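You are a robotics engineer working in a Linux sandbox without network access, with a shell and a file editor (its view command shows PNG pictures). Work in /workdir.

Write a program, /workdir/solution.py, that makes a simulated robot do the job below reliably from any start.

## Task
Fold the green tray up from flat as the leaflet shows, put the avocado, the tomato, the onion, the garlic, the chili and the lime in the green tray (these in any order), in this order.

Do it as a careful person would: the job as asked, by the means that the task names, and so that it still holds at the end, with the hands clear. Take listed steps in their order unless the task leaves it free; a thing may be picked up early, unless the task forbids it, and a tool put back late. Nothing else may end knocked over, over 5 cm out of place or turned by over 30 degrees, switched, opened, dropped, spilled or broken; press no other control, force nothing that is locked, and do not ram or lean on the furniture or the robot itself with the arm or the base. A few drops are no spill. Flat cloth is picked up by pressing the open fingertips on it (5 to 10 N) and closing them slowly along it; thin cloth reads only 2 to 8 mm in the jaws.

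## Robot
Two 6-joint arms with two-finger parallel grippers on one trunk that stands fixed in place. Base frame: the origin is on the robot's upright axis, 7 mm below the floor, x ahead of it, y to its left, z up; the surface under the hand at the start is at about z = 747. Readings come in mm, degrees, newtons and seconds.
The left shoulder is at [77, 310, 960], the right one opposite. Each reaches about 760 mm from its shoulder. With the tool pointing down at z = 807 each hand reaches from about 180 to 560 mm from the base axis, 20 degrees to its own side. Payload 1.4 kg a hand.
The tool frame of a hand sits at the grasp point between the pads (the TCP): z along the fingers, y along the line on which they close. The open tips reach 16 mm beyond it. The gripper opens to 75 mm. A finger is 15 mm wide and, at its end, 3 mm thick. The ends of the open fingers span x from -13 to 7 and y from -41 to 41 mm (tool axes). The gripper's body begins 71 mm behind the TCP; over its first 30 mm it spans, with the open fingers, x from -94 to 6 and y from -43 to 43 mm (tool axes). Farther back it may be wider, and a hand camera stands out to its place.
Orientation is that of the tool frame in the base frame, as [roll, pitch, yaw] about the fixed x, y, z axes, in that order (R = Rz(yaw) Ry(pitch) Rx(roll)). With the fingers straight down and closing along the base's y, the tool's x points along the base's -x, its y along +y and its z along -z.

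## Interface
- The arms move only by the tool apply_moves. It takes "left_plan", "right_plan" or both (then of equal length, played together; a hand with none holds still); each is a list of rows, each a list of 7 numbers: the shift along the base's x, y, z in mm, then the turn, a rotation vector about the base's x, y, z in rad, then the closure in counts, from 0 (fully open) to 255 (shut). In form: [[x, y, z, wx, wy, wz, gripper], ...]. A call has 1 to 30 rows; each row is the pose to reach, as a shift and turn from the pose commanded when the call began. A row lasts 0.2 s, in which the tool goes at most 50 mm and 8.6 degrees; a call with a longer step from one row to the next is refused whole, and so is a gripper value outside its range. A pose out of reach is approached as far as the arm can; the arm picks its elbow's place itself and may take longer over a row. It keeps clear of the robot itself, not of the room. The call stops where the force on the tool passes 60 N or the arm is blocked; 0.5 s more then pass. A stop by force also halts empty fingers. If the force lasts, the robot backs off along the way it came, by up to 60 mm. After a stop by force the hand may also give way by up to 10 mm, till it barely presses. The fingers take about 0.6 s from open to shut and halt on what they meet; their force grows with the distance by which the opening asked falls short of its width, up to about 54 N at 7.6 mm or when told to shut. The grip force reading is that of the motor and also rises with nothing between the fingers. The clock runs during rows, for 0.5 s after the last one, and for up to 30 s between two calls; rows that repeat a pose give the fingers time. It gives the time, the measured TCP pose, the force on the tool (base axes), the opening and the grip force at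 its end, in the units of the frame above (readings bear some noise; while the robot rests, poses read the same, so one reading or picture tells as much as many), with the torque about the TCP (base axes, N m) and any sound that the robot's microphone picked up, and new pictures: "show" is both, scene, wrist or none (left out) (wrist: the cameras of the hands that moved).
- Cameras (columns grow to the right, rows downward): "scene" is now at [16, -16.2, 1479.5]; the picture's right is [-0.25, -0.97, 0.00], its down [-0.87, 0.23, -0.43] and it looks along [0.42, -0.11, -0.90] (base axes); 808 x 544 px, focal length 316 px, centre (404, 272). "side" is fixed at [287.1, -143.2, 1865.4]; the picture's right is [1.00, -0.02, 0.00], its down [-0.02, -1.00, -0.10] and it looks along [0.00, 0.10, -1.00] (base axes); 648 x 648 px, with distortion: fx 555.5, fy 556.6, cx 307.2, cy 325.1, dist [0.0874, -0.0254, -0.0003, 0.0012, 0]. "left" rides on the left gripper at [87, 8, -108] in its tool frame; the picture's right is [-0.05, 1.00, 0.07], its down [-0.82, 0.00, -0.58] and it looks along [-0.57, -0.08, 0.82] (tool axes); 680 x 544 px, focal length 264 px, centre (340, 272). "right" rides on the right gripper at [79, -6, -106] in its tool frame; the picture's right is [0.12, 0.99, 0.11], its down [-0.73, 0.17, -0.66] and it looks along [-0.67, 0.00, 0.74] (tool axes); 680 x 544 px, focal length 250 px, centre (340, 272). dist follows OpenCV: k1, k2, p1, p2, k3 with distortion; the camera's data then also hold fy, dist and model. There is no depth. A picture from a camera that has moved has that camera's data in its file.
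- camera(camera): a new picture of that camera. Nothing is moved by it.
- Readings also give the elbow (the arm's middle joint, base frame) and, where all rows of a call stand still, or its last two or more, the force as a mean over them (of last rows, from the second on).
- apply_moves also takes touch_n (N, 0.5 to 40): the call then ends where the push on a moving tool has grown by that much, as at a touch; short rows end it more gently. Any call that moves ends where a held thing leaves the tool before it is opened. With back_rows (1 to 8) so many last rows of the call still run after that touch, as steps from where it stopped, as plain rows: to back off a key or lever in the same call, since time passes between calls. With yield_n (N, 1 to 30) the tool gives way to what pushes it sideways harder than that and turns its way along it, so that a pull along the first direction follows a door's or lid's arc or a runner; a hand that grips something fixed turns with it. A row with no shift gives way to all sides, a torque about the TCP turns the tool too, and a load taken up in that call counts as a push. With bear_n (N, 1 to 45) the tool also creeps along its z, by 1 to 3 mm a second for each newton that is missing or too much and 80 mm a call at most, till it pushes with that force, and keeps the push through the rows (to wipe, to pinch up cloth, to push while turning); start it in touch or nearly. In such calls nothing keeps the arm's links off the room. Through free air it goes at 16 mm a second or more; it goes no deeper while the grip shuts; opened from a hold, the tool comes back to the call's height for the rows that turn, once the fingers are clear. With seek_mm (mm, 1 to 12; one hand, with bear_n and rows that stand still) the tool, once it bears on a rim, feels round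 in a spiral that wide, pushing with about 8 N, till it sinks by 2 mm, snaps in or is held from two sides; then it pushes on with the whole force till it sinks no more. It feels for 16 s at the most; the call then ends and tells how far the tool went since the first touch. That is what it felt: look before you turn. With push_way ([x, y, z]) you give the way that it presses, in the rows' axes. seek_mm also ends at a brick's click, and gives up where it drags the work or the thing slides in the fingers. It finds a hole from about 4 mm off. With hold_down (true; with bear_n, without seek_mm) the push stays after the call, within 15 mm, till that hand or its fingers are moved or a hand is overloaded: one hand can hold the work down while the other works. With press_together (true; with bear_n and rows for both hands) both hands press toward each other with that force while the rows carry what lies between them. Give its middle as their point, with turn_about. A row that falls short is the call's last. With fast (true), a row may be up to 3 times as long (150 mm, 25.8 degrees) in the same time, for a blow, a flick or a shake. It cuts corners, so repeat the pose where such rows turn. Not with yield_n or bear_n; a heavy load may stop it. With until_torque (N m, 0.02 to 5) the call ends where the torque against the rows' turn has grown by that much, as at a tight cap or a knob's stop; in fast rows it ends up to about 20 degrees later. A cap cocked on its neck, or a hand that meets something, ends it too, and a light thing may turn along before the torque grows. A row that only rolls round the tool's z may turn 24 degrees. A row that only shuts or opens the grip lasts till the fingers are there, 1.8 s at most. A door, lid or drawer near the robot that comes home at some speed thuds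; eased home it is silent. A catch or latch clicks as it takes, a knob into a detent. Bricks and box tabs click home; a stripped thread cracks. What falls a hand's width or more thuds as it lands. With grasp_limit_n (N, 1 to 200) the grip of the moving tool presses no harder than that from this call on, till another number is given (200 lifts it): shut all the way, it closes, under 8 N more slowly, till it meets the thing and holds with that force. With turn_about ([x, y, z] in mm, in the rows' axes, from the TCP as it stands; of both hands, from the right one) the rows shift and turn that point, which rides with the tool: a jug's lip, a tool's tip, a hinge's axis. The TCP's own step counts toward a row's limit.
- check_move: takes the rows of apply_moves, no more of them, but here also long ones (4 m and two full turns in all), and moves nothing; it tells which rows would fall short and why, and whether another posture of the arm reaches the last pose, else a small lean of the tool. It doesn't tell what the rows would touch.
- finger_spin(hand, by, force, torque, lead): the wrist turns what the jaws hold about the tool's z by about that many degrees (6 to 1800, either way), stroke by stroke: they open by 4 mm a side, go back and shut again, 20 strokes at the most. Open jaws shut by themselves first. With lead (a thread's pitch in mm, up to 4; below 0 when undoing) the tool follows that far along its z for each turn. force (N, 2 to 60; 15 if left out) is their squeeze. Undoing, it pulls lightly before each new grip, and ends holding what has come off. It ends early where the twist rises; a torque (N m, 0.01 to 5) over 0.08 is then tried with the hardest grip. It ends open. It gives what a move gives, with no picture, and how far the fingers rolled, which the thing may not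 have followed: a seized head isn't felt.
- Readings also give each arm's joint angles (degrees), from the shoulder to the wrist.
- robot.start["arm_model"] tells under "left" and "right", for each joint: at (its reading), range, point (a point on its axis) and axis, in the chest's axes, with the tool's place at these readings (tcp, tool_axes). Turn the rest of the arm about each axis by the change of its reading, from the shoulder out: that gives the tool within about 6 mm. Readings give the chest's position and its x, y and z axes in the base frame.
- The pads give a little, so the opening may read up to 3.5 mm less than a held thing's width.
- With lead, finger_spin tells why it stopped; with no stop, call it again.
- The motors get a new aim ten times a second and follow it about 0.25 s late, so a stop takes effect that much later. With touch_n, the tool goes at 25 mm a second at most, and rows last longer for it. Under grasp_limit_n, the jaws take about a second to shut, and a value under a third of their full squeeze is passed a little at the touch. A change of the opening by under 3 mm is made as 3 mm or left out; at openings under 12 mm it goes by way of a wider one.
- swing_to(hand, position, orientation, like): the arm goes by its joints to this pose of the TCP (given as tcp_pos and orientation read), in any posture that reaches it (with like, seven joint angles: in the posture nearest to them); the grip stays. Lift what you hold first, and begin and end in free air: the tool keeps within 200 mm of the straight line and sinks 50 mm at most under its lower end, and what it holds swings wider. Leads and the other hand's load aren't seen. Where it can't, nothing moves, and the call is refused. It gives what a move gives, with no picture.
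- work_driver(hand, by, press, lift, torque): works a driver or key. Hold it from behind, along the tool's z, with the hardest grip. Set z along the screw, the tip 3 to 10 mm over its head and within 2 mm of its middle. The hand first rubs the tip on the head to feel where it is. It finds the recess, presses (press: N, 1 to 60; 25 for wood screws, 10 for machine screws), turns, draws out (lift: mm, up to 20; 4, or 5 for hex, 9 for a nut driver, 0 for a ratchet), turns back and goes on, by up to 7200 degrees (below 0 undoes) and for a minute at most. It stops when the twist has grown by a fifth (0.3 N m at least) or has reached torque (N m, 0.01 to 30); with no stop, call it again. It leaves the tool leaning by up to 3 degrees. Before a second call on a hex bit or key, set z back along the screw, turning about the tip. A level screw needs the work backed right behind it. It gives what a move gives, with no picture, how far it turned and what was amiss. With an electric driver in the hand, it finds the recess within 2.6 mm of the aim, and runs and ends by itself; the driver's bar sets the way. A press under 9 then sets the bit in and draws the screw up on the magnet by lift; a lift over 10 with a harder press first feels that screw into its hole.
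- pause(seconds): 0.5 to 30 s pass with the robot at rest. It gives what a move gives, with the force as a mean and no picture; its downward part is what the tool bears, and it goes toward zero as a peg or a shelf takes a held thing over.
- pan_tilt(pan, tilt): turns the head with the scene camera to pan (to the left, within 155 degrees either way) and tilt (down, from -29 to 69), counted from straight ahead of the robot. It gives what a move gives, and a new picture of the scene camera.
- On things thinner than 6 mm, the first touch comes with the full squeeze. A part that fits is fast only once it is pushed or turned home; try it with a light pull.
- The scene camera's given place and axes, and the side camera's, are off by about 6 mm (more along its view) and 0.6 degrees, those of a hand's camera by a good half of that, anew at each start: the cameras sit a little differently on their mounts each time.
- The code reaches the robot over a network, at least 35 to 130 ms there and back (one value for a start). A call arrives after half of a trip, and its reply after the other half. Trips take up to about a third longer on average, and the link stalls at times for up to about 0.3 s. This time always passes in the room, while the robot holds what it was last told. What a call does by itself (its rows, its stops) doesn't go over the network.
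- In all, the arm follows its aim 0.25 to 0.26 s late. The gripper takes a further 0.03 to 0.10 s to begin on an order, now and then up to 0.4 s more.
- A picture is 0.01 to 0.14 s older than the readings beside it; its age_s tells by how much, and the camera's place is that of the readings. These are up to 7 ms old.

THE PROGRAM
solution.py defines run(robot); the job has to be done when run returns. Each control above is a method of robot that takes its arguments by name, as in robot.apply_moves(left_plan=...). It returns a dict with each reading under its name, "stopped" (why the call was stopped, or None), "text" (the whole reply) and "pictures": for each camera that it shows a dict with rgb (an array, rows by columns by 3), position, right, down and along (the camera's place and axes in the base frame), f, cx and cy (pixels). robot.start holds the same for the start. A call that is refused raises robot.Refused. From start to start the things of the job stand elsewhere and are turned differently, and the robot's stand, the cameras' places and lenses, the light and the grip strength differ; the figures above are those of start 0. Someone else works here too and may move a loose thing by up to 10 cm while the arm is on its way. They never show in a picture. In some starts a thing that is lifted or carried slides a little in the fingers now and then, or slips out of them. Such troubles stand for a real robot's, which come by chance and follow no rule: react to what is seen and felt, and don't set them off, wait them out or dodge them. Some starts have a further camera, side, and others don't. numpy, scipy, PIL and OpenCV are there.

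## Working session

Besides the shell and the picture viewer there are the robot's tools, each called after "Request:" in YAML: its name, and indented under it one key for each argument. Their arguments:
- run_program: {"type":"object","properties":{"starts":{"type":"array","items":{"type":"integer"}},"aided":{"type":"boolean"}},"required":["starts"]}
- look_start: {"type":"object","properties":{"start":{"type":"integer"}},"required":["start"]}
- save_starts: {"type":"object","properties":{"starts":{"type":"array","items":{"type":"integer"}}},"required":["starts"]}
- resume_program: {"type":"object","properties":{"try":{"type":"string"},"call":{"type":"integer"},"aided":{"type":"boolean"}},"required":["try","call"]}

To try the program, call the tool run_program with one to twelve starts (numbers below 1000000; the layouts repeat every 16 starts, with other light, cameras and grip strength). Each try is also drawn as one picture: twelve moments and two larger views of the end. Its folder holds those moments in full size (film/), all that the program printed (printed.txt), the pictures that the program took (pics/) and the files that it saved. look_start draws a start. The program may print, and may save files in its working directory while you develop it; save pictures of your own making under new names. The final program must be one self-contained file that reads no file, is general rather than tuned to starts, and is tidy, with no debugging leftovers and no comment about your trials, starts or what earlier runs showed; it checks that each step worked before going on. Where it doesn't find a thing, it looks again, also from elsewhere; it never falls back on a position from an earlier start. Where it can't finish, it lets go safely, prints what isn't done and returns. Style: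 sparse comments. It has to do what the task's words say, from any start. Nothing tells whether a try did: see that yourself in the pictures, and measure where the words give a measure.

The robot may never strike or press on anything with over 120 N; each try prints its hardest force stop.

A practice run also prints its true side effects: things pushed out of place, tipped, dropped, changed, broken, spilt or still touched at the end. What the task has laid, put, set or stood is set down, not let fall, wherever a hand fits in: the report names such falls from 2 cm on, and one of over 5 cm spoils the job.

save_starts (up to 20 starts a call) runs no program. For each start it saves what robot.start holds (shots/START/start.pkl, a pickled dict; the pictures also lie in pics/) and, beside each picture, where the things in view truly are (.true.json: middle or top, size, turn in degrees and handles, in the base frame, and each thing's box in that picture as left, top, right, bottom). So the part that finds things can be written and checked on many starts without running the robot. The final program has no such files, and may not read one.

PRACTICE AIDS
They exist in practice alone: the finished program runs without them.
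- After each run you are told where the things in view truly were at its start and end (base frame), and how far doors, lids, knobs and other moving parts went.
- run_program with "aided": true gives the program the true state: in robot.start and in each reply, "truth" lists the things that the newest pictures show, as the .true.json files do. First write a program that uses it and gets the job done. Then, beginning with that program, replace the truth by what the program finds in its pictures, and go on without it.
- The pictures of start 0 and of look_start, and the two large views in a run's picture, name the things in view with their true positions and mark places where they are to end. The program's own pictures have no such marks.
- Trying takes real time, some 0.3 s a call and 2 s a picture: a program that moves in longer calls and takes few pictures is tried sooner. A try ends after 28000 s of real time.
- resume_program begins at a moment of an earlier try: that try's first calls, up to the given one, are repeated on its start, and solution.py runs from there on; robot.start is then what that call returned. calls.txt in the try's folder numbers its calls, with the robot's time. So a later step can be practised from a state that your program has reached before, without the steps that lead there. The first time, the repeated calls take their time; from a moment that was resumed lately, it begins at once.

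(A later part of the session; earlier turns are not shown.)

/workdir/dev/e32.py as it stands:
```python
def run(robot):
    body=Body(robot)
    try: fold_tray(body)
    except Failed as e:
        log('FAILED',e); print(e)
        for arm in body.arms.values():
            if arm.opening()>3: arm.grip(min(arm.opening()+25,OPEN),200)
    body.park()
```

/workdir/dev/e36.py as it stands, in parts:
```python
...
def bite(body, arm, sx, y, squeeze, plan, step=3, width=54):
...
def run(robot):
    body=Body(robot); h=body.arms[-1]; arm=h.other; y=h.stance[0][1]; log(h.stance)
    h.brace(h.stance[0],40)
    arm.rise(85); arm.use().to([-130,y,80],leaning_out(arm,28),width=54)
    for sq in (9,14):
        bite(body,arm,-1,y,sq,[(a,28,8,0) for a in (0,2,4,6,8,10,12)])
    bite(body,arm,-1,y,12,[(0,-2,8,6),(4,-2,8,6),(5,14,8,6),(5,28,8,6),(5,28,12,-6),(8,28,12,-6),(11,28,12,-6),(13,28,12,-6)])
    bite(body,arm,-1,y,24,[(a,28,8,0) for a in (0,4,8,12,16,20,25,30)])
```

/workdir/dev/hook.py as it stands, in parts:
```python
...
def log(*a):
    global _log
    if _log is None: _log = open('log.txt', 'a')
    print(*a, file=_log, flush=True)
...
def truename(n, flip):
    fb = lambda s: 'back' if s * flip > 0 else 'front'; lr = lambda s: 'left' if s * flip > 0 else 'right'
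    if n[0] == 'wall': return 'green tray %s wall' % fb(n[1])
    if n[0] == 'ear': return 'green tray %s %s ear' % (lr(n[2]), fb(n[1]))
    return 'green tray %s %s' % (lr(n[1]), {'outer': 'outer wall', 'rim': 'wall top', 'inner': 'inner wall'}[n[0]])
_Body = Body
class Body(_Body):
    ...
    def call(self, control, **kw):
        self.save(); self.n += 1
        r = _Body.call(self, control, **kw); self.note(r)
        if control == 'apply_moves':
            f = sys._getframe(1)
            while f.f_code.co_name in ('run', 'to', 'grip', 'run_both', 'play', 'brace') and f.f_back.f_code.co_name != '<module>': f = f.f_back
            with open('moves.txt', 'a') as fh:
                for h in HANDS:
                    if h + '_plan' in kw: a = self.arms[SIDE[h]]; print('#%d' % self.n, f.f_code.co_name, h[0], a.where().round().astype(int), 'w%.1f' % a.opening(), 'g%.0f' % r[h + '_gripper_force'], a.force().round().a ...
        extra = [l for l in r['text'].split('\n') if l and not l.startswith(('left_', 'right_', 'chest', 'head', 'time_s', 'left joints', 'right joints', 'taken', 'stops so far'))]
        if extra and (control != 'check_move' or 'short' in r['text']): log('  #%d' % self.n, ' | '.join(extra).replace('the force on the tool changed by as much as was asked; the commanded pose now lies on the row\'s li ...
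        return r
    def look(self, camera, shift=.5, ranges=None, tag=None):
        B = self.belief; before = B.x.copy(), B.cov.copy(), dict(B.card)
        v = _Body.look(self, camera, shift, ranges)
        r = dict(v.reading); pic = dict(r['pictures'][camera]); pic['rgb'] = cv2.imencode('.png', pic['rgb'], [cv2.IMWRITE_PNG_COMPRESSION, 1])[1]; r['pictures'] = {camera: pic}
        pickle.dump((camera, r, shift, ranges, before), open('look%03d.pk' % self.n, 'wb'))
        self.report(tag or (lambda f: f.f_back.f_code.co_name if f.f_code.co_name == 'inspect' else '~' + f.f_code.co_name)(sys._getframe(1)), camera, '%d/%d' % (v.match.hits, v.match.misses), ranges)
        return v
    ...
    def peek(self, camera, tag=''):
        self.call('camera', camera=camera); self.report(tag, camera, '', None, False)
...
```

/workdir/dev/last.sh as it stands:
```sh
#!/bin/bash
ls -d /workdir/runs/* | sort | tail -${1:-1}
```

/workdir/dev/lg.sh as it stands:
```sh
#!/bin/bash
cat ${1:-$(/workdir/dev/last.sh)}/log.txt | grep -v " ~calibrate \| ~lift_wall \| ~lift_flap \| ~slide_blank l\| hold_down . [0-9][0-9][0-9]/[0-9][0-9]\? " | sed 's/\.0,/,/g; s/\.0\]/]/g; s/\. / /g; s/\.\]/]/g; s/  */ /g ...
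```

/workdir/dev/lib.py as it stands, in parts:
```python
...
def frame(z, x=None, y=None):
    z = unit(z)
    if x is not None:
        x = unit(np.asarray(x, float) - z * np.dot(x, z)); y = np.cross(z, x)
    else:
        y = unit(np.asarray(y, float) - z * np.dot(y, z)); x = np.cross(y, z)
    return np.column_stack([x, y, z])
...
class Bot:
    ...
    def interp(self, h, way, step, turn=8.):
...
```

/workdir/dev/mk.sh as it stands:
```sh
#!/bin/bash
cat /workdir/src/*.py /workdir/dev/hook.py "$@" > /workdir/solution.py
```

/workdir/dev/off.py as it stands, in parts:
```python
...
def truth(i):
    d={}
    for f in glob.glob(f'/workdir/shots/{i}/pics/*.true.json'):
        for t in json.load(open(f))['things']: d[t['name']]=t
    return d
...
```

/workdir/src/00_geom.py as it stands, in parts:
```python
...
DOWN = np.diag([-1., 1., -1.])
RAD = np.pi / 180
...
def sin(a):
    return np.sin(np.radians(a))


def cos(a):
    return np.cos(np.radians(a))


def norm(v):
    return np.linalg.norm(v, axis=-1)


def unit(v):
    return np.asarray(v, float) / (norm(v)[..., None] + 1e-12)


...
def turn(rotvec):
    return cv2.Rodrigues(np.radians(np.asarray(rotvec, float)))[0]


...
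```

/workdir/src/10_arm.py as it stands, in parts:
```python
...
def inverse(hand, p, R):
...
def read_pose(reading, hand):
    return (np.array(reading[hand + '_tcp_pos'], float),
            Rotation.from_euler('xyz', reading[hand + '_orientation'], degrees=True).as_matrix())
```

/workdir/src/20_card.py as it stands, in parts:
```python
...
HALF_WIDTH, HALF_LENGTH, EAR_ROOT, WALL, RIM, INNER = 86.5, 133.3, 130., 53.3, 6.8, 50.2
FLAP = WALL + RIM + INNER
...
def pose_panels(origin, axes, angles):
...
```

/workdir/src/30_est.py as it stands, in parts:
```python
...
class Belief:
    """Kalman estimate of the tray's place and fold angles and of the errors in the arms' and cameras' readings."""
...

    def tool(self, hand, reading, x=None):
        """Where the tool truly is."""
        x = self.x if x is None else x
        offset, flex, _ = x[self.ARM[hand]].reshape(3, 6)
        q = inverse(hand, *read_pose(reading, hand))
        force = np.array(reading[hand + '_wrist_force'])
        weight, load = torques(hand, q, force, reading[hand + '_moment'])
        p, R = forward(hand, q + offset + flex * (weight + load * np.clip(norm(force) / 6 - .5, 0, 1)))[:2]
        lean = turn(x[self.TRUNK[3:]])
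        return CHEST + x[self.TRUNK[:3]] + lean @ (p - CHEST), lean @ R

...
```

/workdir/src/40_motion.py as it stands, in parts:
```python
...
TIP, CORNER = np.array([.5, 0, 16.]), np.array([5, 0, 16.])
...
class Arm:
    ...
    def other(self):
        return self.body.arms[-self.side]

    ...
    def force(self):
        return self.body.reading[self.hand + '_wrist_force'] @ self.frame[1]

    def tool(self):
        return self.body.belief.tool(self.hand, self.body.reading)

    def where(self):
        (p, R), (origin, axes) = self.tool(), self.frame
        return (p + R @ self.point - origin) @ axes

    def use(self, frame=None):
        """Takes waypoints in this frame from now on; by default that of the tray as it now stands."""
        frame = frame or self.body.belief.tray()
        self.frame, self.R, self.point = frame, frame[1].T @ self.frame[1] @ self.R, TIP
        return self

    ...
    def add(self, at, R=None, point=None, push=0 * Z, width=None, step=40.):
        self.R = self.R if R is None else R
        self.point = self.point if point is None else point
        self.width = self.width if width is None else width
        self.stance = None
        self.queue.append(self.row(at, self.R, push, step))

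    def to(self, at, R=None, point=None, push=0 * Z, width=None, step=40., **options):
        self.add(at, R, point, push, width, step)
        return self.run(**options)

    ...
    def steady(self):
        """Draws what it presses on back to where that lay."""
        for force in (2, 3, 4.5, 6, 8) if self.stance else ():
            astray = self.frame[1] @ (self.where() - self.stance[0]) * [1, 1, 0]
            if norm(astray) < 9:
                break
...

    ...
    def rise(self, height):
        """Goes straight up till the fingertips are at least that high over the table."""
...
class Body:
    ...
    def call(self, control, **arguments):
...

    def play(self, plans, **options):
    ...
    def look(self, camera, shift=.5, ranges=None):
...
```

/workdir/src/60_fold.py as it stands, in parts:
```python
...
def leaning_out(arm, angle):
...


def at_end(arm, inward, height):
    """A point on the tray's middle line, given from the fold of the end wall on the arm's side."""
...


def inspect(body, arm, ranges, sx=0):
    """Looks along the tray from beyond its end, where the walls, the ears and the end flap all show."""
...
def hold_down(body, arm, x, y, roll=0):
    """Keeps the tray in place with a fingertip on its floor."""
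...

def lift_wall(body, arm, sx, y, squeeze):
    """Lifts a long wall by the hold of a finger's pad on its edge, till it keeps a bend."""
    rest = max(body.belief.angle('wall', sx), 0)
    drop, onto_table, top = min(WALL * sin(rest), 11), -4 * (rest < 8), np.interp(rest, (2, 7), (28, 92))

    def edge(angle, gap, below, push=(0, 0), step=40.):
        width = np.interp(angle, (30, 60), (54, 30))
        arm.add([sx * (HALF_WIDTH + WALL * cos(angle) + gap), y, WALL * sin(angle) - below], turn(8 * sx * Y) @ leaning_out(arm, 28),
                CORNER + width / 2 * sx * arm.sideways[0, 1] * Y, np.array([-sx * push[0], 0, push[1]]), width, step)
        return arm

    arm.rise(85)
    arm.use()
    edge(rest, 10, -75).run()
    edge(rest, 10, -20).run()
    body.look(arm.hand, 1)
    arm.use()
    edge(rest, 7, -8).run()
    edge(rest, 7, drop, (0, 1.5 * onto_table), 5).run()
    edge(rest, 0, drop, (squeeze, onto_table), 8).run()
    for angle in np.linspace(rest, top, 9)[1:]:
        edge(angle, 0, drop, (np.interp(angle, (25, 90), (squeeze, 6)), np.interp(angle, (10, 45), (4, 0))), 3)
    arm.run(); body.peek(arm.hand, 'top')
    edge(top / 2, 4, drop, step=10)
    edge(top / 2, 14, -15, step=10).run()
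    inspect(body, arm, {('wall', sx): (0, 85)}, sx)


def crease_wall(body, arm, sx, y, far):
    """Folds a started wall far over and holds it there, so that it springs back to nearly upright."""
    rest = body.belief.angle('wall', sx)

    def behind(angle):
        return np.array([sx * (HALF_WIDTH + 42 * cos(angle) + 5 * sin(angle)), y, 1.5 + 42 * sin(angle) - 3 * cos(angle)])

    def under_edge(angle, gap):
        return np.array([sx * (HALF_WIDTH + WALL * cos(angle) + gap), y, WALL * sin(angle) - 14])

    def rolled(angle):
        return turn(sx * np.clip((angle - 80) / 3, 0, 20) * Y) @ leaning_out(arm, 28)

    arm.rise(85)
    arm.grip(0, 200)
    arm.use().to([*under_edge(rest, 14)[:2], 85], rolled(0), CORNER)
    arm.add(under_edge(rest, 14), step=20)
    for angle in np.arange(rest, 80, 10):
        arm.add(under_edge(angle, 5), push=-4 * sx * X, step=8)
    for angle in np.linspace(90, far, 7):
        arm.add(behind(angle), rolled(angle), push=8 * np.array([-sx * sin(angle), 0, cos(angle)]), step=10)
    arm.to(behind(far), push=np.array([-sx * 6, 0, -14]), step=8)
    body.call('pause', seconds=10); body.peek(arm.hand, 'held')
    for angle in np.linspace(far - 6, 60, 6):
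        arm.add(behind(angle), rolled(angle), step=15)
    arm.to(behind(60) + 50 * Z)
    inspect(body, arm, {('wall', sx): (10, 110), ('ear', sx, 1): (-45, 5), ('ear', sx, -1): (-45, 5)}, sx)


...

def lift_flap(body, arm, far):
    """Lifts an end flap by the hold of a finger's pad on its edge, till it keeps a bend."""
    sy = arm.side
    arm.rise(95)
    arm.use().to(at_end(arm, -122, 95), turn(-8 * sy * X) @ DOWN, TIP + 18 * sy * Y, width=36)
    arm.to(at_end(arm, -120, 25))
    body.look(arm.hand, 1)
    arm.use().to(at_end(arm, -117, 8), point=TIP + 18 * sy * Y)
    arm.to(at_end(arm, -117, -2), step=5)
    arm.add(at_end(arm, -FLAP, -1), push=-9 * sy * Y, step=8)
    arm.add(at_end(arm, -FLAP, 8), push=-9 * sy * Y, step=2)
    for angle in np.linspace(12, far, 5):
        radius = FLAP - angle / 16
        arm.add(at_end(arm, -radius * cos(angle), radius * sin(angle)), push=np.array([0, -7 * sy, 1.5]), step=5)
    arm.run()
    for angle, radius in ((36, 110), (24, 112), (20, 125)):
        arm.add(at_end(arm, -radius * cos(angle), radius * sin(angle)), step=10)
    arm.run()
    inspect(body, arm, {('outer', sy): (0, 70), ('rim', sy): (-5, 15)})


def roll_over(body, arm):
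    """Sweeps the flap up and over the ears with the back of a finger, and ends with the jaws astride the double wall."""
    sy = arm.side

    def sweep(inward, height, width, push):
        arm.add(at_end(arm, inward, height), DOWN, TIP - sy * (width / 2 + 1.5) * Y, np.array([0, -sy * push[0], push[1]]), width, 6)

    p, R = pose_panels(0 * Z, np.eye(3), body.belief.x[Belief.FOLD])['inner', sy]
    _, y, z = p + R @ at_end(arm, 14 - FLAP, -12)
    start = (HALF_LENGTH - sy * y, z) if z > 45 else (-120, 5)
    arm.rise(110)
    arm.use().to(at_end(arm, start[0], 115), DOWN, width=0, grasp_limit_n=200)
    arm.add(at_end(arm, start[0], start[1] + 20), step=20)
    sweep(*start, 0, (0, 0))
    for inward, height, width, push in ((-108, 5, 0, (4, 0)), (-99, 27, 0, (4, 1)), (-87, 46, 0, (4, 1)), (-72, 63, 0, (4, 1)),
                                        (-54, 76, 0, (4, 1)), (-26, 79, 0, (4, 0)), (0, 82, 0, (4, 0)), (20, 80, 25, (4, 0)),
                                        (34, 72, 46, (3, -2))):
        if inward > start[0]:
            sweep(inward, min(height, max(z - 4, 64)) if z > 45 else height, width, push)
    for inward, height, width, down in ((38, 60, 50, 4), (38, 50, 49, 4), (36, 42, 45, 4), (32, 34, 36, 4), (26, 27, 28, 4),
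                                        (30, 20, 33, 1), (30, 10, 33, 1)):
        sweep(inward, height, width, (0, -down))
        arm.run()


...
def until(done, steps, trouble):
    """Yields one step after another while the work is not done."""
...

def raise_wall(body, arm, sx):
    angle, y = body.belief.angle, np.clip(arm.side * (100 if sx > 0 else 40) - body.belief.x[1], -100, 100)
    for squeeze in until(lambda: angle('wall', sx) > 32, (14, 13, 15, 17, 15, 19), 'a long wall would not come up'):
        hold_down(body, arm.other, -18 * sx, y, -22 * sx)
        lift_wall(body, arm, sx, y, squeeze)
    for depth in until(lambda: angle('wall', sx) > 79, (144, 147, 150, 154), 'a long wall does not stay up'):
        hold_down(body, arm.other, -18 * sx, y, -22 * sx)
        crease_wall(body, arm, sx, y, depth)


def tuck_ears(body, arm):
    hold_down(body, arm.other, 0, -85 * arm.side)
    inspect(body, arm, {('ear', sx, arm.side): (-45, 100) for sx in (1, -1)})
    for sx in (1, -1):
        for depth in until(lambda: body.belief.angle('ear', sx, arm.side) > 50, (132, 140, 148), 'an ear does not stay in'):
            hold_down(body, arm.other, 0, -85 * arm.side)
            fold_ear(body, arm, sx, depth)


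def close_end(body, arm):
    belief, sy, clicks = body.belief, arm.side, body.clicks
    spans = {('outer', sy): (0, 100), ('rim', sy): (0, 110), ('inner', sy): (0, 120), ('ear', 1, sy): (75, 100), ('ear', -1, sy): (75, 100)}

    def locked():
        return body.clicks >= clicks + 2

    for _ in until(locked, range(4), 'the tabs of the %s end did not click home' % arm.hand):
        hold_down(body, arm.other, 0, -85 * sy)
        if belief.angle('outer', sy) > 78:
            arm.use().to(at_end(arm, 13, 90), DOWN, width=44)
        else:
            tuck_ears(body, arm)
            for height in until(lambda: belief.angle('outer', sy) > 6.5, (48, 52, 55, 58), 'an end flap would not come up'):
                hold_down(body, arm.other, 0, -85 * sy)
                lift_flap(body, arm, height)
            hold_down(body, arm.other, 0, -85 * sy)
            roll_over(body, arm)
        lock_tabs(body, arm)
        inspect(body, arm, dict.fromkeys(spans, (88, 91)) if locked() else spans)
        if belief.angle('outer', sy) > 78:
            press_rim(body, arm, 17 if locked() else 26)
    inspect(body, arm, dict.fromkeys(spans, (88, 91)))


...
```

Request:
resume_program:
  try: "065_start14"
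  call: 70
  aided: true

```text
start 14: the program crashed; ended at 156 s after 43 calls; force stops 0; side effects: kit tray is still touched; picture: runs/070_start14/film.png
truly, at the start (base frame, mm): green tray middle [386.0, 158.0, 740.0], turned -77.0 degrees; avocado middle [454.0, 430.0, 767.0], turned -67.0 degrees; green tray inside top [390.0, 159.0, 742.0], turned -77.0 degrees; tomato middle [542.0, -159.0, 759.0], turned -47.0 degrees; onion middle [663.0, -125.0, 767.0], turned -133.0 degrees; garlic middle [289.0, -248.0, 760.0], turned -166.0 degrees; chili middle [280.0, 477.0, 749.0], turned 175.0 degrees; lime middle [375.0, 521.0, 761.0], turned 5.0 degrees; green tray left outer wall middle [349.0, 314.0, 740.0], turned to 0.0 degrees (shut 90.0, open 0.0); green tray left wall top middle [342.0, 343.0, 740.0], turned to 0.0 degrees (shut 90.0, open 0.0); green tray left inner wall middle [335.0, 371.0, 740.0], turned to 0.0 degrees (shut 90.0, open 0.0); green tray left front ear middle [238.0, 297.0, 740.0], turned to 0.0 degrees (shut 90.0, open 0.0); green tray left back ear middle [456.0, 349.0, 740.0], turned to 0.0 degrees (shut 90.0, open 0.0); green tray front wall middle [276.0, 132.0, 740.0], turned to 0.0 degrees (shut 90.0, open 0.0); green tray back wall middle [496.0, 184.0, 740.0], turned to 0.0 degrees (shut 90.0, open 0.0); green tray right outer wall middle [423.0, 3.0, 740.0], turned to 0.0 degrees (shut 90.0, open 0.0)
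truly, at the end (base frame, mm): green tray middle [381.0, 91.0, 740.0], turned -84.0 degrees; green tray inside top [385.0, 91.0, 742.0], turned -84.0 degrees; tomato middle [542.0, -159.0, 759.0], turned -47.0 degrees; onion middle [663.0, -125.0, 767.0], turned -133.0 degrees; garlic middle [289.0, -248.0, 760.0], turned -166.0 degrees; chili middle [280.0, 477.0, 749.0], turned 175.0 degrees; lime middle [375.0, 521.0, 761.0], turned 5.0 degrees; green tray front wall middle [269.0, 78.0, 740.0], turned to 0.1 degrees (shut 90.0, open 0.0); green tray right outer wall middle [399.0, -68.0, 740.0], turned to 0.0 degrees (shut 90.0, open 0.0); green tray back wall middle [494.0, 103.0, 740.0], turned to 0.0 degrees (shut 90.0, open 0.0); green tray right front ear middle [289.0, -90.0, 740.0], turned to 0.0 degrees (shut 90.0, open 0.0); green tray right wall top middle [402.0, -98.0, 740.0], turned to -0.0 degrees (shut 90.0, open 0.0); green tray right back ear middle [511.0, -65.0, 740.0], turned to 0.0 degrees (shut 90.0, open 0.0); green tray right inner wall middle [405.0, -127.0, 740.0], turned to 0.0 degrees (shut 90.0, open 0.0); green tray left outer wall middle [364.0, 250.0, 740.0], turned to 0.0 degrees (shut 90.0, open 0.0); green tray left front ear middle [252.0, 247.0, 740.0], turned to 0.0 degrees (shut 90.0, open 0.0)
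truly, parts that move: green tray left outer wall turns from 90 (shut) to 0 (open) degrees: 0 at the start, 0 to 0 on the way, 0 at the end; green tray left wall top turns from 90 (shut) to 0 (open) degrees: 0 at the start, 0 to 0.1 on the way, 0.1 at the end; green tray left inner wall turns from 90 (shut) to 0 (open) degrees: 0 at the start, 0 to 0 on the way, -0 at the end; green tray left front ear turns from 90 (shut) to 0 (open) degrees: 0 at the start, 0 to 0 on the way, 0 at the end; green tray left back ear turns from 90 (shut) to 0 (open) degrees: 0 at the start, 0 to 0 on the way, 0 at the end; green tray front wall turns from 90 (shut) to 0 (open) degrees: 0 at the start, 0 to 8.2 on the way, 0.1 at the end; green tray back wall turns from 90 (shut) to 0 (open) degrees: 0 at the start, 0 to 0 on the way, 0 at the end; green tray right outer wall turns from 90 (shut) to 0 (open) degrees: 0 at the start, 0 to 0 on the way, 0 at the end
Traceback (most recent call last):
  File "solution.py", line 1392, in run
    bite(body,arm,-1,y,12,[(0,-2,8,6),(4,-2,8,6),(5,14,8,6),(5,28,8,6),(5,28,12,-6),(8,28,12,-6),(11,28,12,-6),(13,28,12,-6)])
    ~~~~^^^^^^^^^^^^^^^^^^^^^^^^^^^^^^^^^^^^^^^^^^^^^^^^^^^^^^^^^^^^^^^^^^^^^^^^^^^^^^^^^^^^^^^^^^^^^^^^^^^^^^^^^^^^^^^^^^^^^^
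  File "solution.py", line 1378, in bite
    edge(0, 7, -8,*o,corner=c).run(); edge(0, 7, 0,*o, (0, -6), 5,c).run(); edge(0, 0, 0,*o, (squeeze, -4), 8,c).run(); f=arm.force().round(), arm.where().round(), np.degrees(np.arcsin(arm.tool()[1][2,:2])).round(1)
                                                                            ~~~~~~~~~~~~~~~~~~~~~~~~~~~~~~~~~~~~~~~~^^
  File "solution.py", line 665, in run
    raise Failed('the %s arm was stopped: %s' % (self.hand, reply['stopped']))
<run_path>.Failed: the left arm was stopped: stopped in row 2 (left hand): the arm was blocked (arm near the other arm); the commanded pose is now the measured one
```

```bash
cd /workdir && cat $(dev/last.sh)/log.txt | sed 's/  */ /g; s/\[ /[/g; s/\. / /g' | cut -c1-420
```

```text
resumed /workdir/runs/065_start14/state2.pk 70
(array([18 , -52.4, 3 ]), 30)
9 (28, 8, 0) [-10 5 15.] [-145 -44 0.] [-25.9 6.7] -> [-140 -1][-9 5 2]0.0 [-139 0][-8 2 -2]0.3 [-139 1][-7 3 -2]1.8 [-139 3][-8 3 -3]4.2 [-135 8][-5 0 -4]0.6 [-101 24][0 -1 -1]0.6 H [6 1 39.] [16 -51 2.]
14 (28, 8, 0) [-15 8 18.] [-141 -41 -0.] [-25 7.8] -> [-140 0][-12 4 4]0.6 [-140 0][-11 2 -3]1.0 [-140 2][-12 1 -3]3.2 [-141 3][-13 1 -4]5.0 [-140 5][-13 2 -4]6.6 [-141 6][-14 2 -4]8.2 H [6 -1 39.] [14 -52 2.]
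 #109 left hand OOR: row 2 (row 2: the arm would meet the other arm; short by 1.0 mm and 3.0 degrees)
 #111 left hand OOR: row 1 (row 1: the arm would meet the other arm; short by 5.0 mm and 6.0 degrees)
 #112 left hand OOR: row 1 (row 1: the arm would meet the other arm; short by 3.0 mm and 2.0 degrees)
 #113 stopped in row 2 (left hand): the arm was blocked (arm near the other arm); the commanded pose is now the measured one
```

```bash
cd /workdir && python3 - <<'E'
s=open('dev/e36.py').read()
i=s.index("    for sq in (9,14):"); 
s=s[:i]+"    bite(body,arm,-1,y,24,[(a,28,8,0) for a in (0,4,8,12,16,20,24,28,32,36)])\n    inspect(body,arm,{('wall',-1):(0,85)},-1)\n"
open('dev/e36.py','w').write(s)
E
dev/mk.sh dev/e36.py
```

```text
(no output)
```

Request:
resume_program:
  try: "065_start14"
  call: 70
  aided: true

```text
start 14: the program ran to its end; ended at 175 s after 43 calls; force stops 0; side effects: none; picture: runs/071_start14/film.png
truly, at the start (base frame, mm): green tray middle [386.0, 158.0, 740.0], turned -77.0 degrees; avocado middle [454.0, 430.0, 767.0], turned -67.0 degrees; green tray inside top [390.0, 159.0, 742.0], turned -77.0 degrees; tomato middle [542.0, -159.0, 759.0], turned -47.0 degrees; onion middle [663.0, -125.0, 767.0], turned -133.0 degrees; garlic middle [289.0, -248.0, 760.0], turned -166.0 degrees; chili middle [280.0, 477.0, 749.0], turned 175.0 degrees; lime middle [375.0, 521.0, 761.0], turned 5.0 degrees; green tray left outer wall middle [349.0, 314.0, 740.0], turned to 0.0 degrees (shut 90.0, open 0.0); green tray left wall top middle [342.0, 343.0, 740.0], turned to 0.0 degrees (shut 90.0, open 0.0); green tray left inner wall middle [335.0, 371.0, 740.0], turned to 0.0 degrees (shut 90.0, open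 0.0); green tray left front ear middle [238.0, 297.0, 740.0], turned to 0.0 degrees (shut 90.0, open 0.0); green tray left back ear middle [456.0, 349.0, 740.0], turned to 0.0 degrees (shut 90.0, open 0.0); green tray front wall middle [276.0, 132.0, 740.0], turned to 0.0 degrees (shut 90.0, open 0.0); green tray back wall middle [496.0, 184.0, 740.0], turned to 0.0 degrees (shut 90.0, open 0.0); green tray right outer wall middle [423.0, 3.0, 740.0], turned to 0.0 degrees (shut 90.0, open 0.0)
truly, at the end (base frame, mm): green tray middle [317.0, 54.0, 740.0], turned -87.0 degrees; avocado middle [454.0, 430.0, 767.0], turned -67.0 degrees; green tray inside top [321.0, 55.0, 742.0], turned -87.0 degrees; tomato middle [542.0, -159.0, 759.0], turned -47.0 degrees; onion middle [663.0, -125.0, 767.0], turned -133.0 degrees; garlic middle [289.0, -248.0, 760.0], turned -166.0 degrees; chili middle [280.0, 477.0, 749.0], turned 175.0 degrees; lime middle [375.0, 521.0, 761.0], turned 5.0 degrees; green tray left wall top middle [306.0, 244.0, 740.0], turned to 0.0 degrees (shut 90.0, open 0.0); green tray left inner wall middle [305.0, 273.0, 740.0], turned to -0.0 degrees (shut 90.0, open 0.0); green tray left outer wall middle [308.0, 214.0, 740.0], turned to 0.1 degrees (shut 90.0, open 0.0); green tray left front ear middle [196.0, 217.0, 740.0], turned to 0.0 degrees (shut 90.0, open 0.0); green tray left back ear middle [419.0, 230.0, 740.0], turned to 0.1 degrees (shut 90.0, open 0.0); green tray front wall middle [204.0, 48.0, 740.0], turned to 0.1 degrees (shut 90.0, open 0.0); green tray back wall middle [430.0, 61.0, 740.0], turned to 0.0 degrees (shut 90.0, open 0.0); green tray right outer wall middle [326.0, -105.0, 740.0], turned to 0.1 degrees (shut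 90.0, open 0.0)
truly, parts that move: green tray left outer wall turns from 90 (shut) to 0 (open) degrees: 0 at the start, 0 to 0.1 on the way, 0.1 at the end; green tray left wall top turns from 90 (shut) to 0 (open) degrees: 0 at the start, 0 to 0 on the way, 0 at the end; green tray left inner wall turns from 90 (shut) to 0 (open) degrees: 0 at the start, 0 to 0 on the way, -0 at the end; green tray left front ear turns from 90 (shut) to 0 (open) degrees: 0 at the start, 0 to 0 on the way, 0 at the end; green tray left back ear turns from 90 (shut) to 0 (open) degrees: 0 at the start, 0 to 0.1 on the way, 0.1 at the end; green tray front wall turns from 90 (shut) to 0 (open) degrees: 0 at the start, 0 to 8.5 on the way, 0.1 at the end; green tray back wall turns from 90 (shut) to 0 (open) degrees: 0 at the start, 0 to 0 on the way, 0 at the end; green tray right outer wall turns from 90 (shut) to 0 (open) degrees: 0 at the start, 0 to 0.1 on the way, 0.1 at the end
```

```bash
cd /workdir && cat $(dev/last.sh)/log.txt | sed 's/  */ /g; s/\[ /[/g; s/\. / /g' | cut -c1-520
```

```text
resumed /workdir/runs/065_start14/state2.pk 70
(array([18 , -52.4, 3 ]), 30)
 #84 left hand OOR: row 2 (row 2: the arm would meet the other arm; short by 4.0 mm and 0.0 degrees)
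 #86 left hand OOR: row 2 (row 2: the arm would meet the other arm; short by 4.0 mm and 0.0 degrees)
 #88 left hand OOR: row 2 (row 2: the arm would meet the other arm; short by 4.0 mm and 0.0 degrees)
 #90 left hand OOR: row 2 (row 2: the arm would meet the other arm; short by 4.0 mm and 0.0 degrees)
 #92 left hand OOR: row 2 (row 2: the arm would meet the other arm; short by 4.0 mm and 0.0 degrees)
 #94 left hand OOR: row 2 (row 2: the arm would meet the other arm; short by 5.0 mm and 0.0 degrees)
24 (28, 8, 0) [-25 4 13.] [-141 -39 -1.] [-24.5 7.9] -> [-142 -2][-23 6 0]0.6 [-141 2][-22 4 -2]3.8 [-140 4][-20 3 -2]5.9 [-142 3][-22 4 -3]5.9 [-141 3][-21 4 -4]5.9 [-141 3][-21 4 -3]5.9 [-141 3][-22 4 -2]5.9 [-141 4][-21 4 -2]5.9 [-141 4][-22 3 -3]5.9 H [19 -1 37.] [8 -53 2.]
 #96 right hand OOR: row 1 (row 1: the arm would meet the other arm; short by 6.0 mm and 1.0 degrees)
 #97 left hand OOR: row 1 (row 1: the arm would meet the other arm; short by 34.0 mm and 0.0 degrees)
#104 run l 0/336 F42(0) T[380 93 742 7] tip[57 152 66] w54 F[-3 0 1]
 #107 right hand OOR: row 20 (row 20: joint 4 at its end (1 is at the shoulder); short by 4.0 mm and 1.0 degrees)
#113 run l 329/16 F-1(0) T[315 56 742 4] tip[-30 185 111] w54 F[0 0 1]
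```

```bash
cd /workdir && cat > dev/e36.py <<'E'
SRC,AT='065_start14',70
def bite(body, arm, sx, y, squeeze, plan, step=5, width=54):
    def edge(angle, gap, below, lean, roll, yaw, push=(0, 0), step=40.):
        R=turn(-yaw*sx*arm.side*Z) @ turn(roll * sx * Y) @ leaning_out(arm, lean)
        arm.add([sx * (HALF_WIDTH + WALL * cos(angle) + gap), y, WALL * sin(angle) - below], R,
                CORNER + width / 2 * sx * arm.sideways[0, 1] * Y, np.array([-sx * push[0], 0, push[1]]), width, step)
        return arm
    o=plan[0][1:]
    edge(0, 10, -20,*o).run(); arm.other.steady()
    _Body.look(body, arm.hand, 3); arm.use()
    edge(0, 7, -8,*o).run(); edge(0, 7, 0,*o, (0, -6), 5).run(); edge(0, 0, 0,*o, (squeeze, -4), 8).run(); f=arm.force().round(), arm.where().round(), np.degrees(np.arcsin(arm.tool()[1][2,:2])).round(1)
    out=[]; t=body.truth.get('green tray'); flip=-1 if t['yaw']>0 else 1
    for top,*o in plan[1:]:
        edge(top, 0, 0,*o, (squeeze, 4 if top else -4), step).run(); body.call('camera', camera=arm.hand)
        out.append('%s%s%s'%(arm.where()[[0,2]].round().astype(int), arm.force().round().astype(int), body.now.get(truename(('wall',sx),flip),{}).get('now')))
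        if abs(arm.where()[0])<100: break
    log(squeeze, plan[0][1:], *f, '->', *out, 'H', arm.other.force().round(), arm.other.where().round())
    edge(top / 2, 4, 0,*o, step=10); edge(top / 2, 14, -15,*o, step=10).run()
def run(robot):
    body=Body(robot); h=body.arms[-1]; arm=h.other; y=0
    hold_down(body,h,18,-80,22)
    arm.rise(85); arm.use().to([-130,y,80],leaning_out(arm,28),width=54)
    bite(body,arm,-1,y,11,[(0,-5,3,8),(0,10,3,8),(0,20,3,8),(0,30,3,8),(0,30,12,4),(0,30,20,0)]+[(a,30,20,0) for a in (4,8,12,16,22,30)])
    inspect(body,arm,{('wall',-1):(0,85)},-1)
E
dev/mk.sh dev/e36.py
```

```text
(no output)
```

Request:
resume_program:
  try: "065_start14"
  call: 70
  aided: true

```text
start 14: the program ran to its end; ended at 160 s after 40 calls; force stops 0; side effects: kit tray is still touched; picture: runs/072_start14/film.png
truly, at the start (base frame, mm): green tray middle [386.0, 158.0, 740.0], turned -77.0 degrees; avocado middle [454.0, 430.0, 767.0], turned -67.0 degrees; green tray inside top [390.0, 159.0, 742.0], turned -77.0 degrees; tomato middle [542.0, -159.0, 759.0], turned -47.0 degrees; onion middle [663.0, -125.0, 767.0], turned -133.0 degrees; garlic middle [289.0, -248.0, 760.0], turned -166.0 degrees; chili middle [280.0, 477.0, 749.0], turned 175.0 degrees; lime middle [375.0, 521.0, 761.0], turned 5.0 degrees; green tray left outer wall middle [349.0, 314.0, 740.0], turned to 0.0 degrees (shut 90.0, open 0.0); green tray left wall top middle [342.0, 343.0, 740.0], turned to 0.0 degrees (shut 90.0, open 0.0); green tray left inner wall middle [335.0, 371.0, 740.0], turned to 0.0 degrees (shut 90.0, open 0.0); green tray left front ear middle [238.0, 297.0, 740.0], turned to 0.0 degrees (shut 90.0, open 0.0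); green tray left back ear middle [456.0, 349.0, 740.0], turned to 0.0 degrees (shut 90.0, open 0.0); green tray front wall middle [276.0, 132.0, 740.0], turned to 0.0 degrees (shut 90.0, open 0.0); green tray back wall middle [496.0, 184.0, 740.0], turned to 0.0 degrees (shut 90.0, open 0.0); green tray right outer wall middle [423.0, 3.0, 740.0], turned to 0.0 degrees (shut 90.0, open 0.0)
truly, at the end (base frame, mm): green tray middle [384.0, 92.0, 740.0], turned -85.0 degrees; avocado middle [454.0, 430.0, 767.0], turned -67.0 degrees; green tray inside top [388.0, 92.0, 742.0], turned -85.0 degrees; tomato middle [542.0, -159.0, 759.0], turned -47.0 degrees; onion middle [663.0, -125.0, 767.0], turned -133.0 degrees; garlic middle [289.0, -248.0, 760.0], turned -166.0 degrees; chili middle [280.0, 477.0, 749.0], turned 175.0 degrees; lime middle [375.0, 521.0, 761.0], turned 5.0 degrees; green tray right outer wall middle [399.0, -68.0, 740.0], turned to 0.1 degrees (shut 90.0, open 0.0); green tray right wall top middle [402.0, -97.0, 740.0], turned to -0.0 degrees (shut 90.0, open 0.0); green tray right back ear middle [511.0, -66.0, 740.0], turned to 0.0 degrees (shut 90.0, open 0.0); green tray back wall middle [496.0, 102.0, 740.0], turned to 0.0 degrees (shut 90.0, open 0.0); green tray left wall top middle [366.0, 281.0, 740.0], turned to 0.1 degrees (shut 90.0, open 0.0); green tray left inner wall middle [363.0, 310.0, 740.0], turned to 0.0 degrees (shut 90.0, open 0.0); green tray left outer wall middle [369.0, 251.0, 740.0], turned to -0.0 degrees (shut 90.0, open 0.0); green tray right inner wall middle [404.0, -127.0, 740.0], turned to 0.0 degrees (shut 90.0, open 0.0)
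truly, parts that move: green tray left outer wall turns from 90 (shut) to 0 (open) degrees: 0 at the start, 0 to 0 on the way, -0 at the end; green tray left wall top turns from 90 (shut) to 0 (open) degrees: 0 at the start, 0 to 0.1 on the way, 0.1 at the end; green tray left inner wall turns from 90 (shut) to 0 (open) degrees: 0 at the start, 0 to 0 on the way, 0 at the end; green tray left front ear turns from 90 (shut) to 0 (open) degrees: 0 at the start, 0 to 0 on the way, 0 at the end; green tray left back ear turns from 90 (shut) to 0 (open) degrees: 0 at the start, 0 to 0 on the way, 0 at the end; green tray front wall turns from 90 (shut) to 0 (open) degrees: 0 at the start, 0 to 33.3 on the way, 12.1 at the end; green tray back wall turns from 90 (shut) to 0 (open) degrees: 0 at the start, 0 to 0 on the way, 0 at the end; green tray right outer wall turns from 90 (shut) to 0 (open) degrees: 0 at the start, 0 to 0.1 on the way, 0.1 at the end
```

```bash
cd /workdir && cat $(dev/last.sh)/log.txt | sed 's/  */ /g; s/\[ /[/g; s/\. / /g' | cut -c1-520
```

```text
resumed /workdir/runs/065_start14/state2.pk 70
#74 hold_down r 415/2 T[380 94 743 7] tip[-1 -168 108] w0 F[4 1 0]
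11 (-5, 3, 8) [-14 2 5.] [-142 1 1.] [5.5 3 ] -> [-139 0][-11 -3 4]2.7 [-139 0][-10 -3 1]4.9 [-137 1][-7 -1 3]1.5 [-138 0][-8 1 5]1.5 [-137 1][-8 1 4]1.8 [-137 5][-9 0 0]6.1 [-138 6][-9 1 -6]9.2 [-136 11][-9 1 -2]13.1 [-137 13][-9 0 -10]16.7 [-133 18][-9 4 -4]22.7 [-130 26][-10 2 -4]33.3 H [6 -1 29.] [17 -81 2.]
#110 run l 325/39 F13 T[382 93 742 6] tip[-35 185 112] w54 F[-2 -1 -1]
```

```bash
cd /workdir && python3 - <<'E'
import re
s=open('src/60_fold.py').read()
a=s.index('def lift_wall'); b=s.index('def crease_wall')
s=s[:a]+'''def pry(body, arm, fold, edge, upright, lean, widths, squeeze, top):
    """Lifts a panel by its free edge till it keeps a bend. The fingertip bites on the edge with one corner and
    rocks onto its other corner, which raises the edge far enough for the pad to scoop it up."""
    out, tip_way, length = unit((edge - fold) * [1, 1, 0]), upright[:, 0], norm(edge - fold)
    rest = max(np.arcsin(edge[2] / length) / RAD, 0)

    def pose(angle, gap, below, push=(0, 0), rocked=1., step=40.):
        yaw, roll, tilt = (np.interp(rocked, (0, .5, .8, 1), v) for v in ((8, 8, 0, 0), (3, 3, 11, 16), (-5, 15, (15 + lean) / 2, lean)))
        R = turn(yaw * np.cross(tip_way, out)) @ turn(roll * np.interp(angle, (30, 60), (1, .5)) * np.cross(Z, out)) @ turn(tilt * np.cross(Z, tip_way))
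        width = np.interp(angle, (30, 60), widths)
        arm.add(fold + (length * cos(angle) + gap) * out + max(length * sin(angle) - below, 0) * Z, R @ upright,
                CORNER + width / 2 * (out @ upright), push[1] * Z - push[0] * out, width, step)
        return arm

    start = float(edge[2] > 6)
    arm.rise(90)
    arm.use()
    pose(rest, 10, -80, rocked=start).run()
    pose(rest, 10, -22, rocked=start).run()
    body.look(arm.hand, 1)
    arm.use()
    pose(rest, 7, -8, rocked=start).run()
    pose(rest, 7, 11, (0, -6 * (edge[2] < 9)), start, 5).run()
    for rocked in (0, .5, .8, 1) if not start else [1]:
        pose(rest, 0, 11, (squeeze, -4 * (edge[2] < 9)), rocked, 6).run(); body.peek(arm.hand, 'rock')
    for angle in np.linspace(rest + 5, top, 12):
        pose(angle, -angle * length / 2000, np.interp(angle, (8, 35), (np.clip(edge[2], 3, 11), 11)),
             (np.interp(angle, (20, top), (squeeze, 5.5)), np.interp(angle, (10, 45), (squeeze / 3, 0))), step=4)
    arm.run(); body.peek(arm.hand, 'top')
    pose(top / 2, 4, 11, step=10)
    pose(top / 2, 14, -15, step=10).run()


'''+s[b:]
a=s.index('def lift_flap'); b=s.index('def roll_over')
s=s[:a]+s[b:]
a=s.index('def raise_wall'); b=s.index('def tuck_ears')
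s=s[:a]+'''def raise_wall(body, arm, sx):
    belief, y = body.belief, arm.side * np.clip((110 if sx > 0 else 60) - arm.side * body.belief.x[1], -10, 90)
    hold = body, arm.other, -18 * sx, y - 80 * arm.side, -22 * sx
    for squeeze in until(lambda: belief.angle('wall', sx) > 32, (13, 13, 15, 12, 16, 17), 'a long wall would not come up'):
        hold_down(*hold)
        edge = belief.folded(('wall', sx), [sx * (HALF_WIDTH + WALL), y, 0])
        pry(body, arm, np.array([sx * HALF_WIDTH, y, 0]), edge, arm.sideways, 28, (54, 30), squeeze, 92)
        inspect(body, arm, {('wall', sx): (0, 85)}, sx)
    for depth in until(lambda: belief.angle('wall', sx) > 79, (144, 147, 150, 154), 'a long wall does not stay up'):
        hold_down(*hold)
        crease_wall(body, arm, sx, y - 40 * arm.side, depth)


def start_flap(body, arm):
    def edge():
        return body.belief.folded(('inner', arm.side), at_end(arm, -FLAP, 0))

    for squeeze in until(lambda: edge()[2] > 12, (7, 7, 8.5, 7, 10), 'an end flap would not come up'):
        hold_down(body, arm.other, 0, -85 * arm.side)
        pry(body, arm, at_end(arm, 0, 0), edge(), DOWN, 18, (36, 36), squeeze, 50)
        inspect(body, arm, {('outer', arm.side): (0, 70), ('rim', arm.side): (-5, 20)})


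'''+s[b:]
s=s.replace('''            for height in until(lambda: belief.angle('outer', sy) > 6.5, (48, 52, 55, 58), 'an end flap would not come up'):
                hold_down(body, arm.other, 0, -85 * sy)
                lift_flap(body, arm, height)
''','''            start_flap(body, arm)
''')
s=s.replace('''    p, R = pose_panels(0 * Z, np.eye(3), body.belief.x[Belief.FOLD])['inner', sy]
    _, y, z = p + R @ at_end(arm, 14 - FLAP, -12)
''','''    _, y, z = body.belief.folded(('inner', sy), at_end(arm, 14 - FLAP, -12))
''')
open('src/60_fold.py','w').write(s)
s=open('src/30_est.py').read()
s=s.replace('''    def tool(self, hand, reading, x=None):''','''    def folded(self, name, point):
        """Where a point of the flat blank now is in the tray's frame."""
        p, R = pose_panels(0 * Z, np.eye(3), self.x[self.FOLD])[name]
        return p + R @ point

    def tool(self, hand, reading, x=None):''')
open('src/30_est.py','w').write(s)
s=open('dev/hook.py').read()
s=s.replace('''    def look(self, camera''','''    def play(self, plans, **o):
        r = _Body.play(self, plans, **o)
        with open('servo.txt', 'a') as fh:
            for a in plans: print(self.n, a.side, '%.1f' % norm(a.command.push), *('%.2f' % v for v in np.r_[inverse(a.hand, a.command.p, a.command.R), inverse(a.hand, *read_pose(r, a.hand)), r[a.hand + '_wrist_force']]), file=fh)
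        return r
    def look(self, camera''',1).replace("('run', 'to', 'grip', 'run_both', 'play', 'brace')","('run', 'to', 'grip', 'run_both', 'play', 'brace')")
open('dev/hook.py','w').write(s)
E
sed -i 's/ ~lift_wall \\| ~lift_flap / ~pry /' dev/lg.sh; cat dev/dry.py | head -50; dev/mk.sh dev/e32.py; timeout 500 python3 dev/dry.py 7 2>&1 | tail -5
```

```text
"""Dry run of solution.py against an ideal robot: catches typos before a real try."""
import os; os.environ['OMP_NUM_THREADS']='1'; os.environ['OPENBLAS_NUM_THREADS']='1'
import sys,pickle,json,glob,runpy,numpy as np
from scipy.spatial.transform import Rotation as Rot
st=int(sys.argv[1]); s=pickle.load(open(f'/workdir/shots/{st}/start.pkl','rb'))
d={}
for f in glob.glob(f'/workdir/shots/{st}/pics/*.true.json'):
    for t in json.load(open(f))['things']: d[t['name']]=t
s['truth']=list(d.values())
class R:
    class Refused(Exception): pass
    start=s
    def __init__(s_): s_.r=dict(s,text='')
    def __getattr__(s_,n):
        def f(**k):
            r=s_.r=dict(s_.r)
            if n=='swing_to': r[k['hand']+'_tcp_pos']=k['position']; r[k['hand']+'_orientation']=k['orientation']
            if n=='apply_moves':
                for h in('left','right'):
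                    if h+'_plan' in k:
                        w=k[h+'_plan'][-1]; r[h+'_tcp_pos']=list(np.add(r[h+'_tcp_pos'],w[:3]))
                        r[h+'_orientation']=list((Rot.from_rotvec(w[3:6])*Rot.from_euler('xyz',r[h+'_orientation'],degrees=True)).as_euler('xyz',degrees=True))
            return r
        return f
os.system('rm -rf /tmp/dry'); os.makedirs('/tmp/dry'); os.chdir('/tmp/dry')
g={}; exec(compile(open('/workdir/solution.py').read(),'solution.py','exec'),g)
def upd(self,view,shift=0,ranges=None):
    for n,(a,b) in (ranges or {}).items(): self.x[self.FOLD[g['HINGES'].index(n)]]=.25*a+.75*b
    view.fits=True; view.match=type("M",(),dict(hits=200,misses=0)); return True
g['Belief'].update=upd
if len(sys.argv)>2:
    init=g['Belief'].__init__
    def i2(self): init(self); self.x[:4]=385,0,745,0
    g['Belief'].__init__=i2
g['run'](R()); print('dry ok')
the tabs of the left end did not click home
dry ok
```

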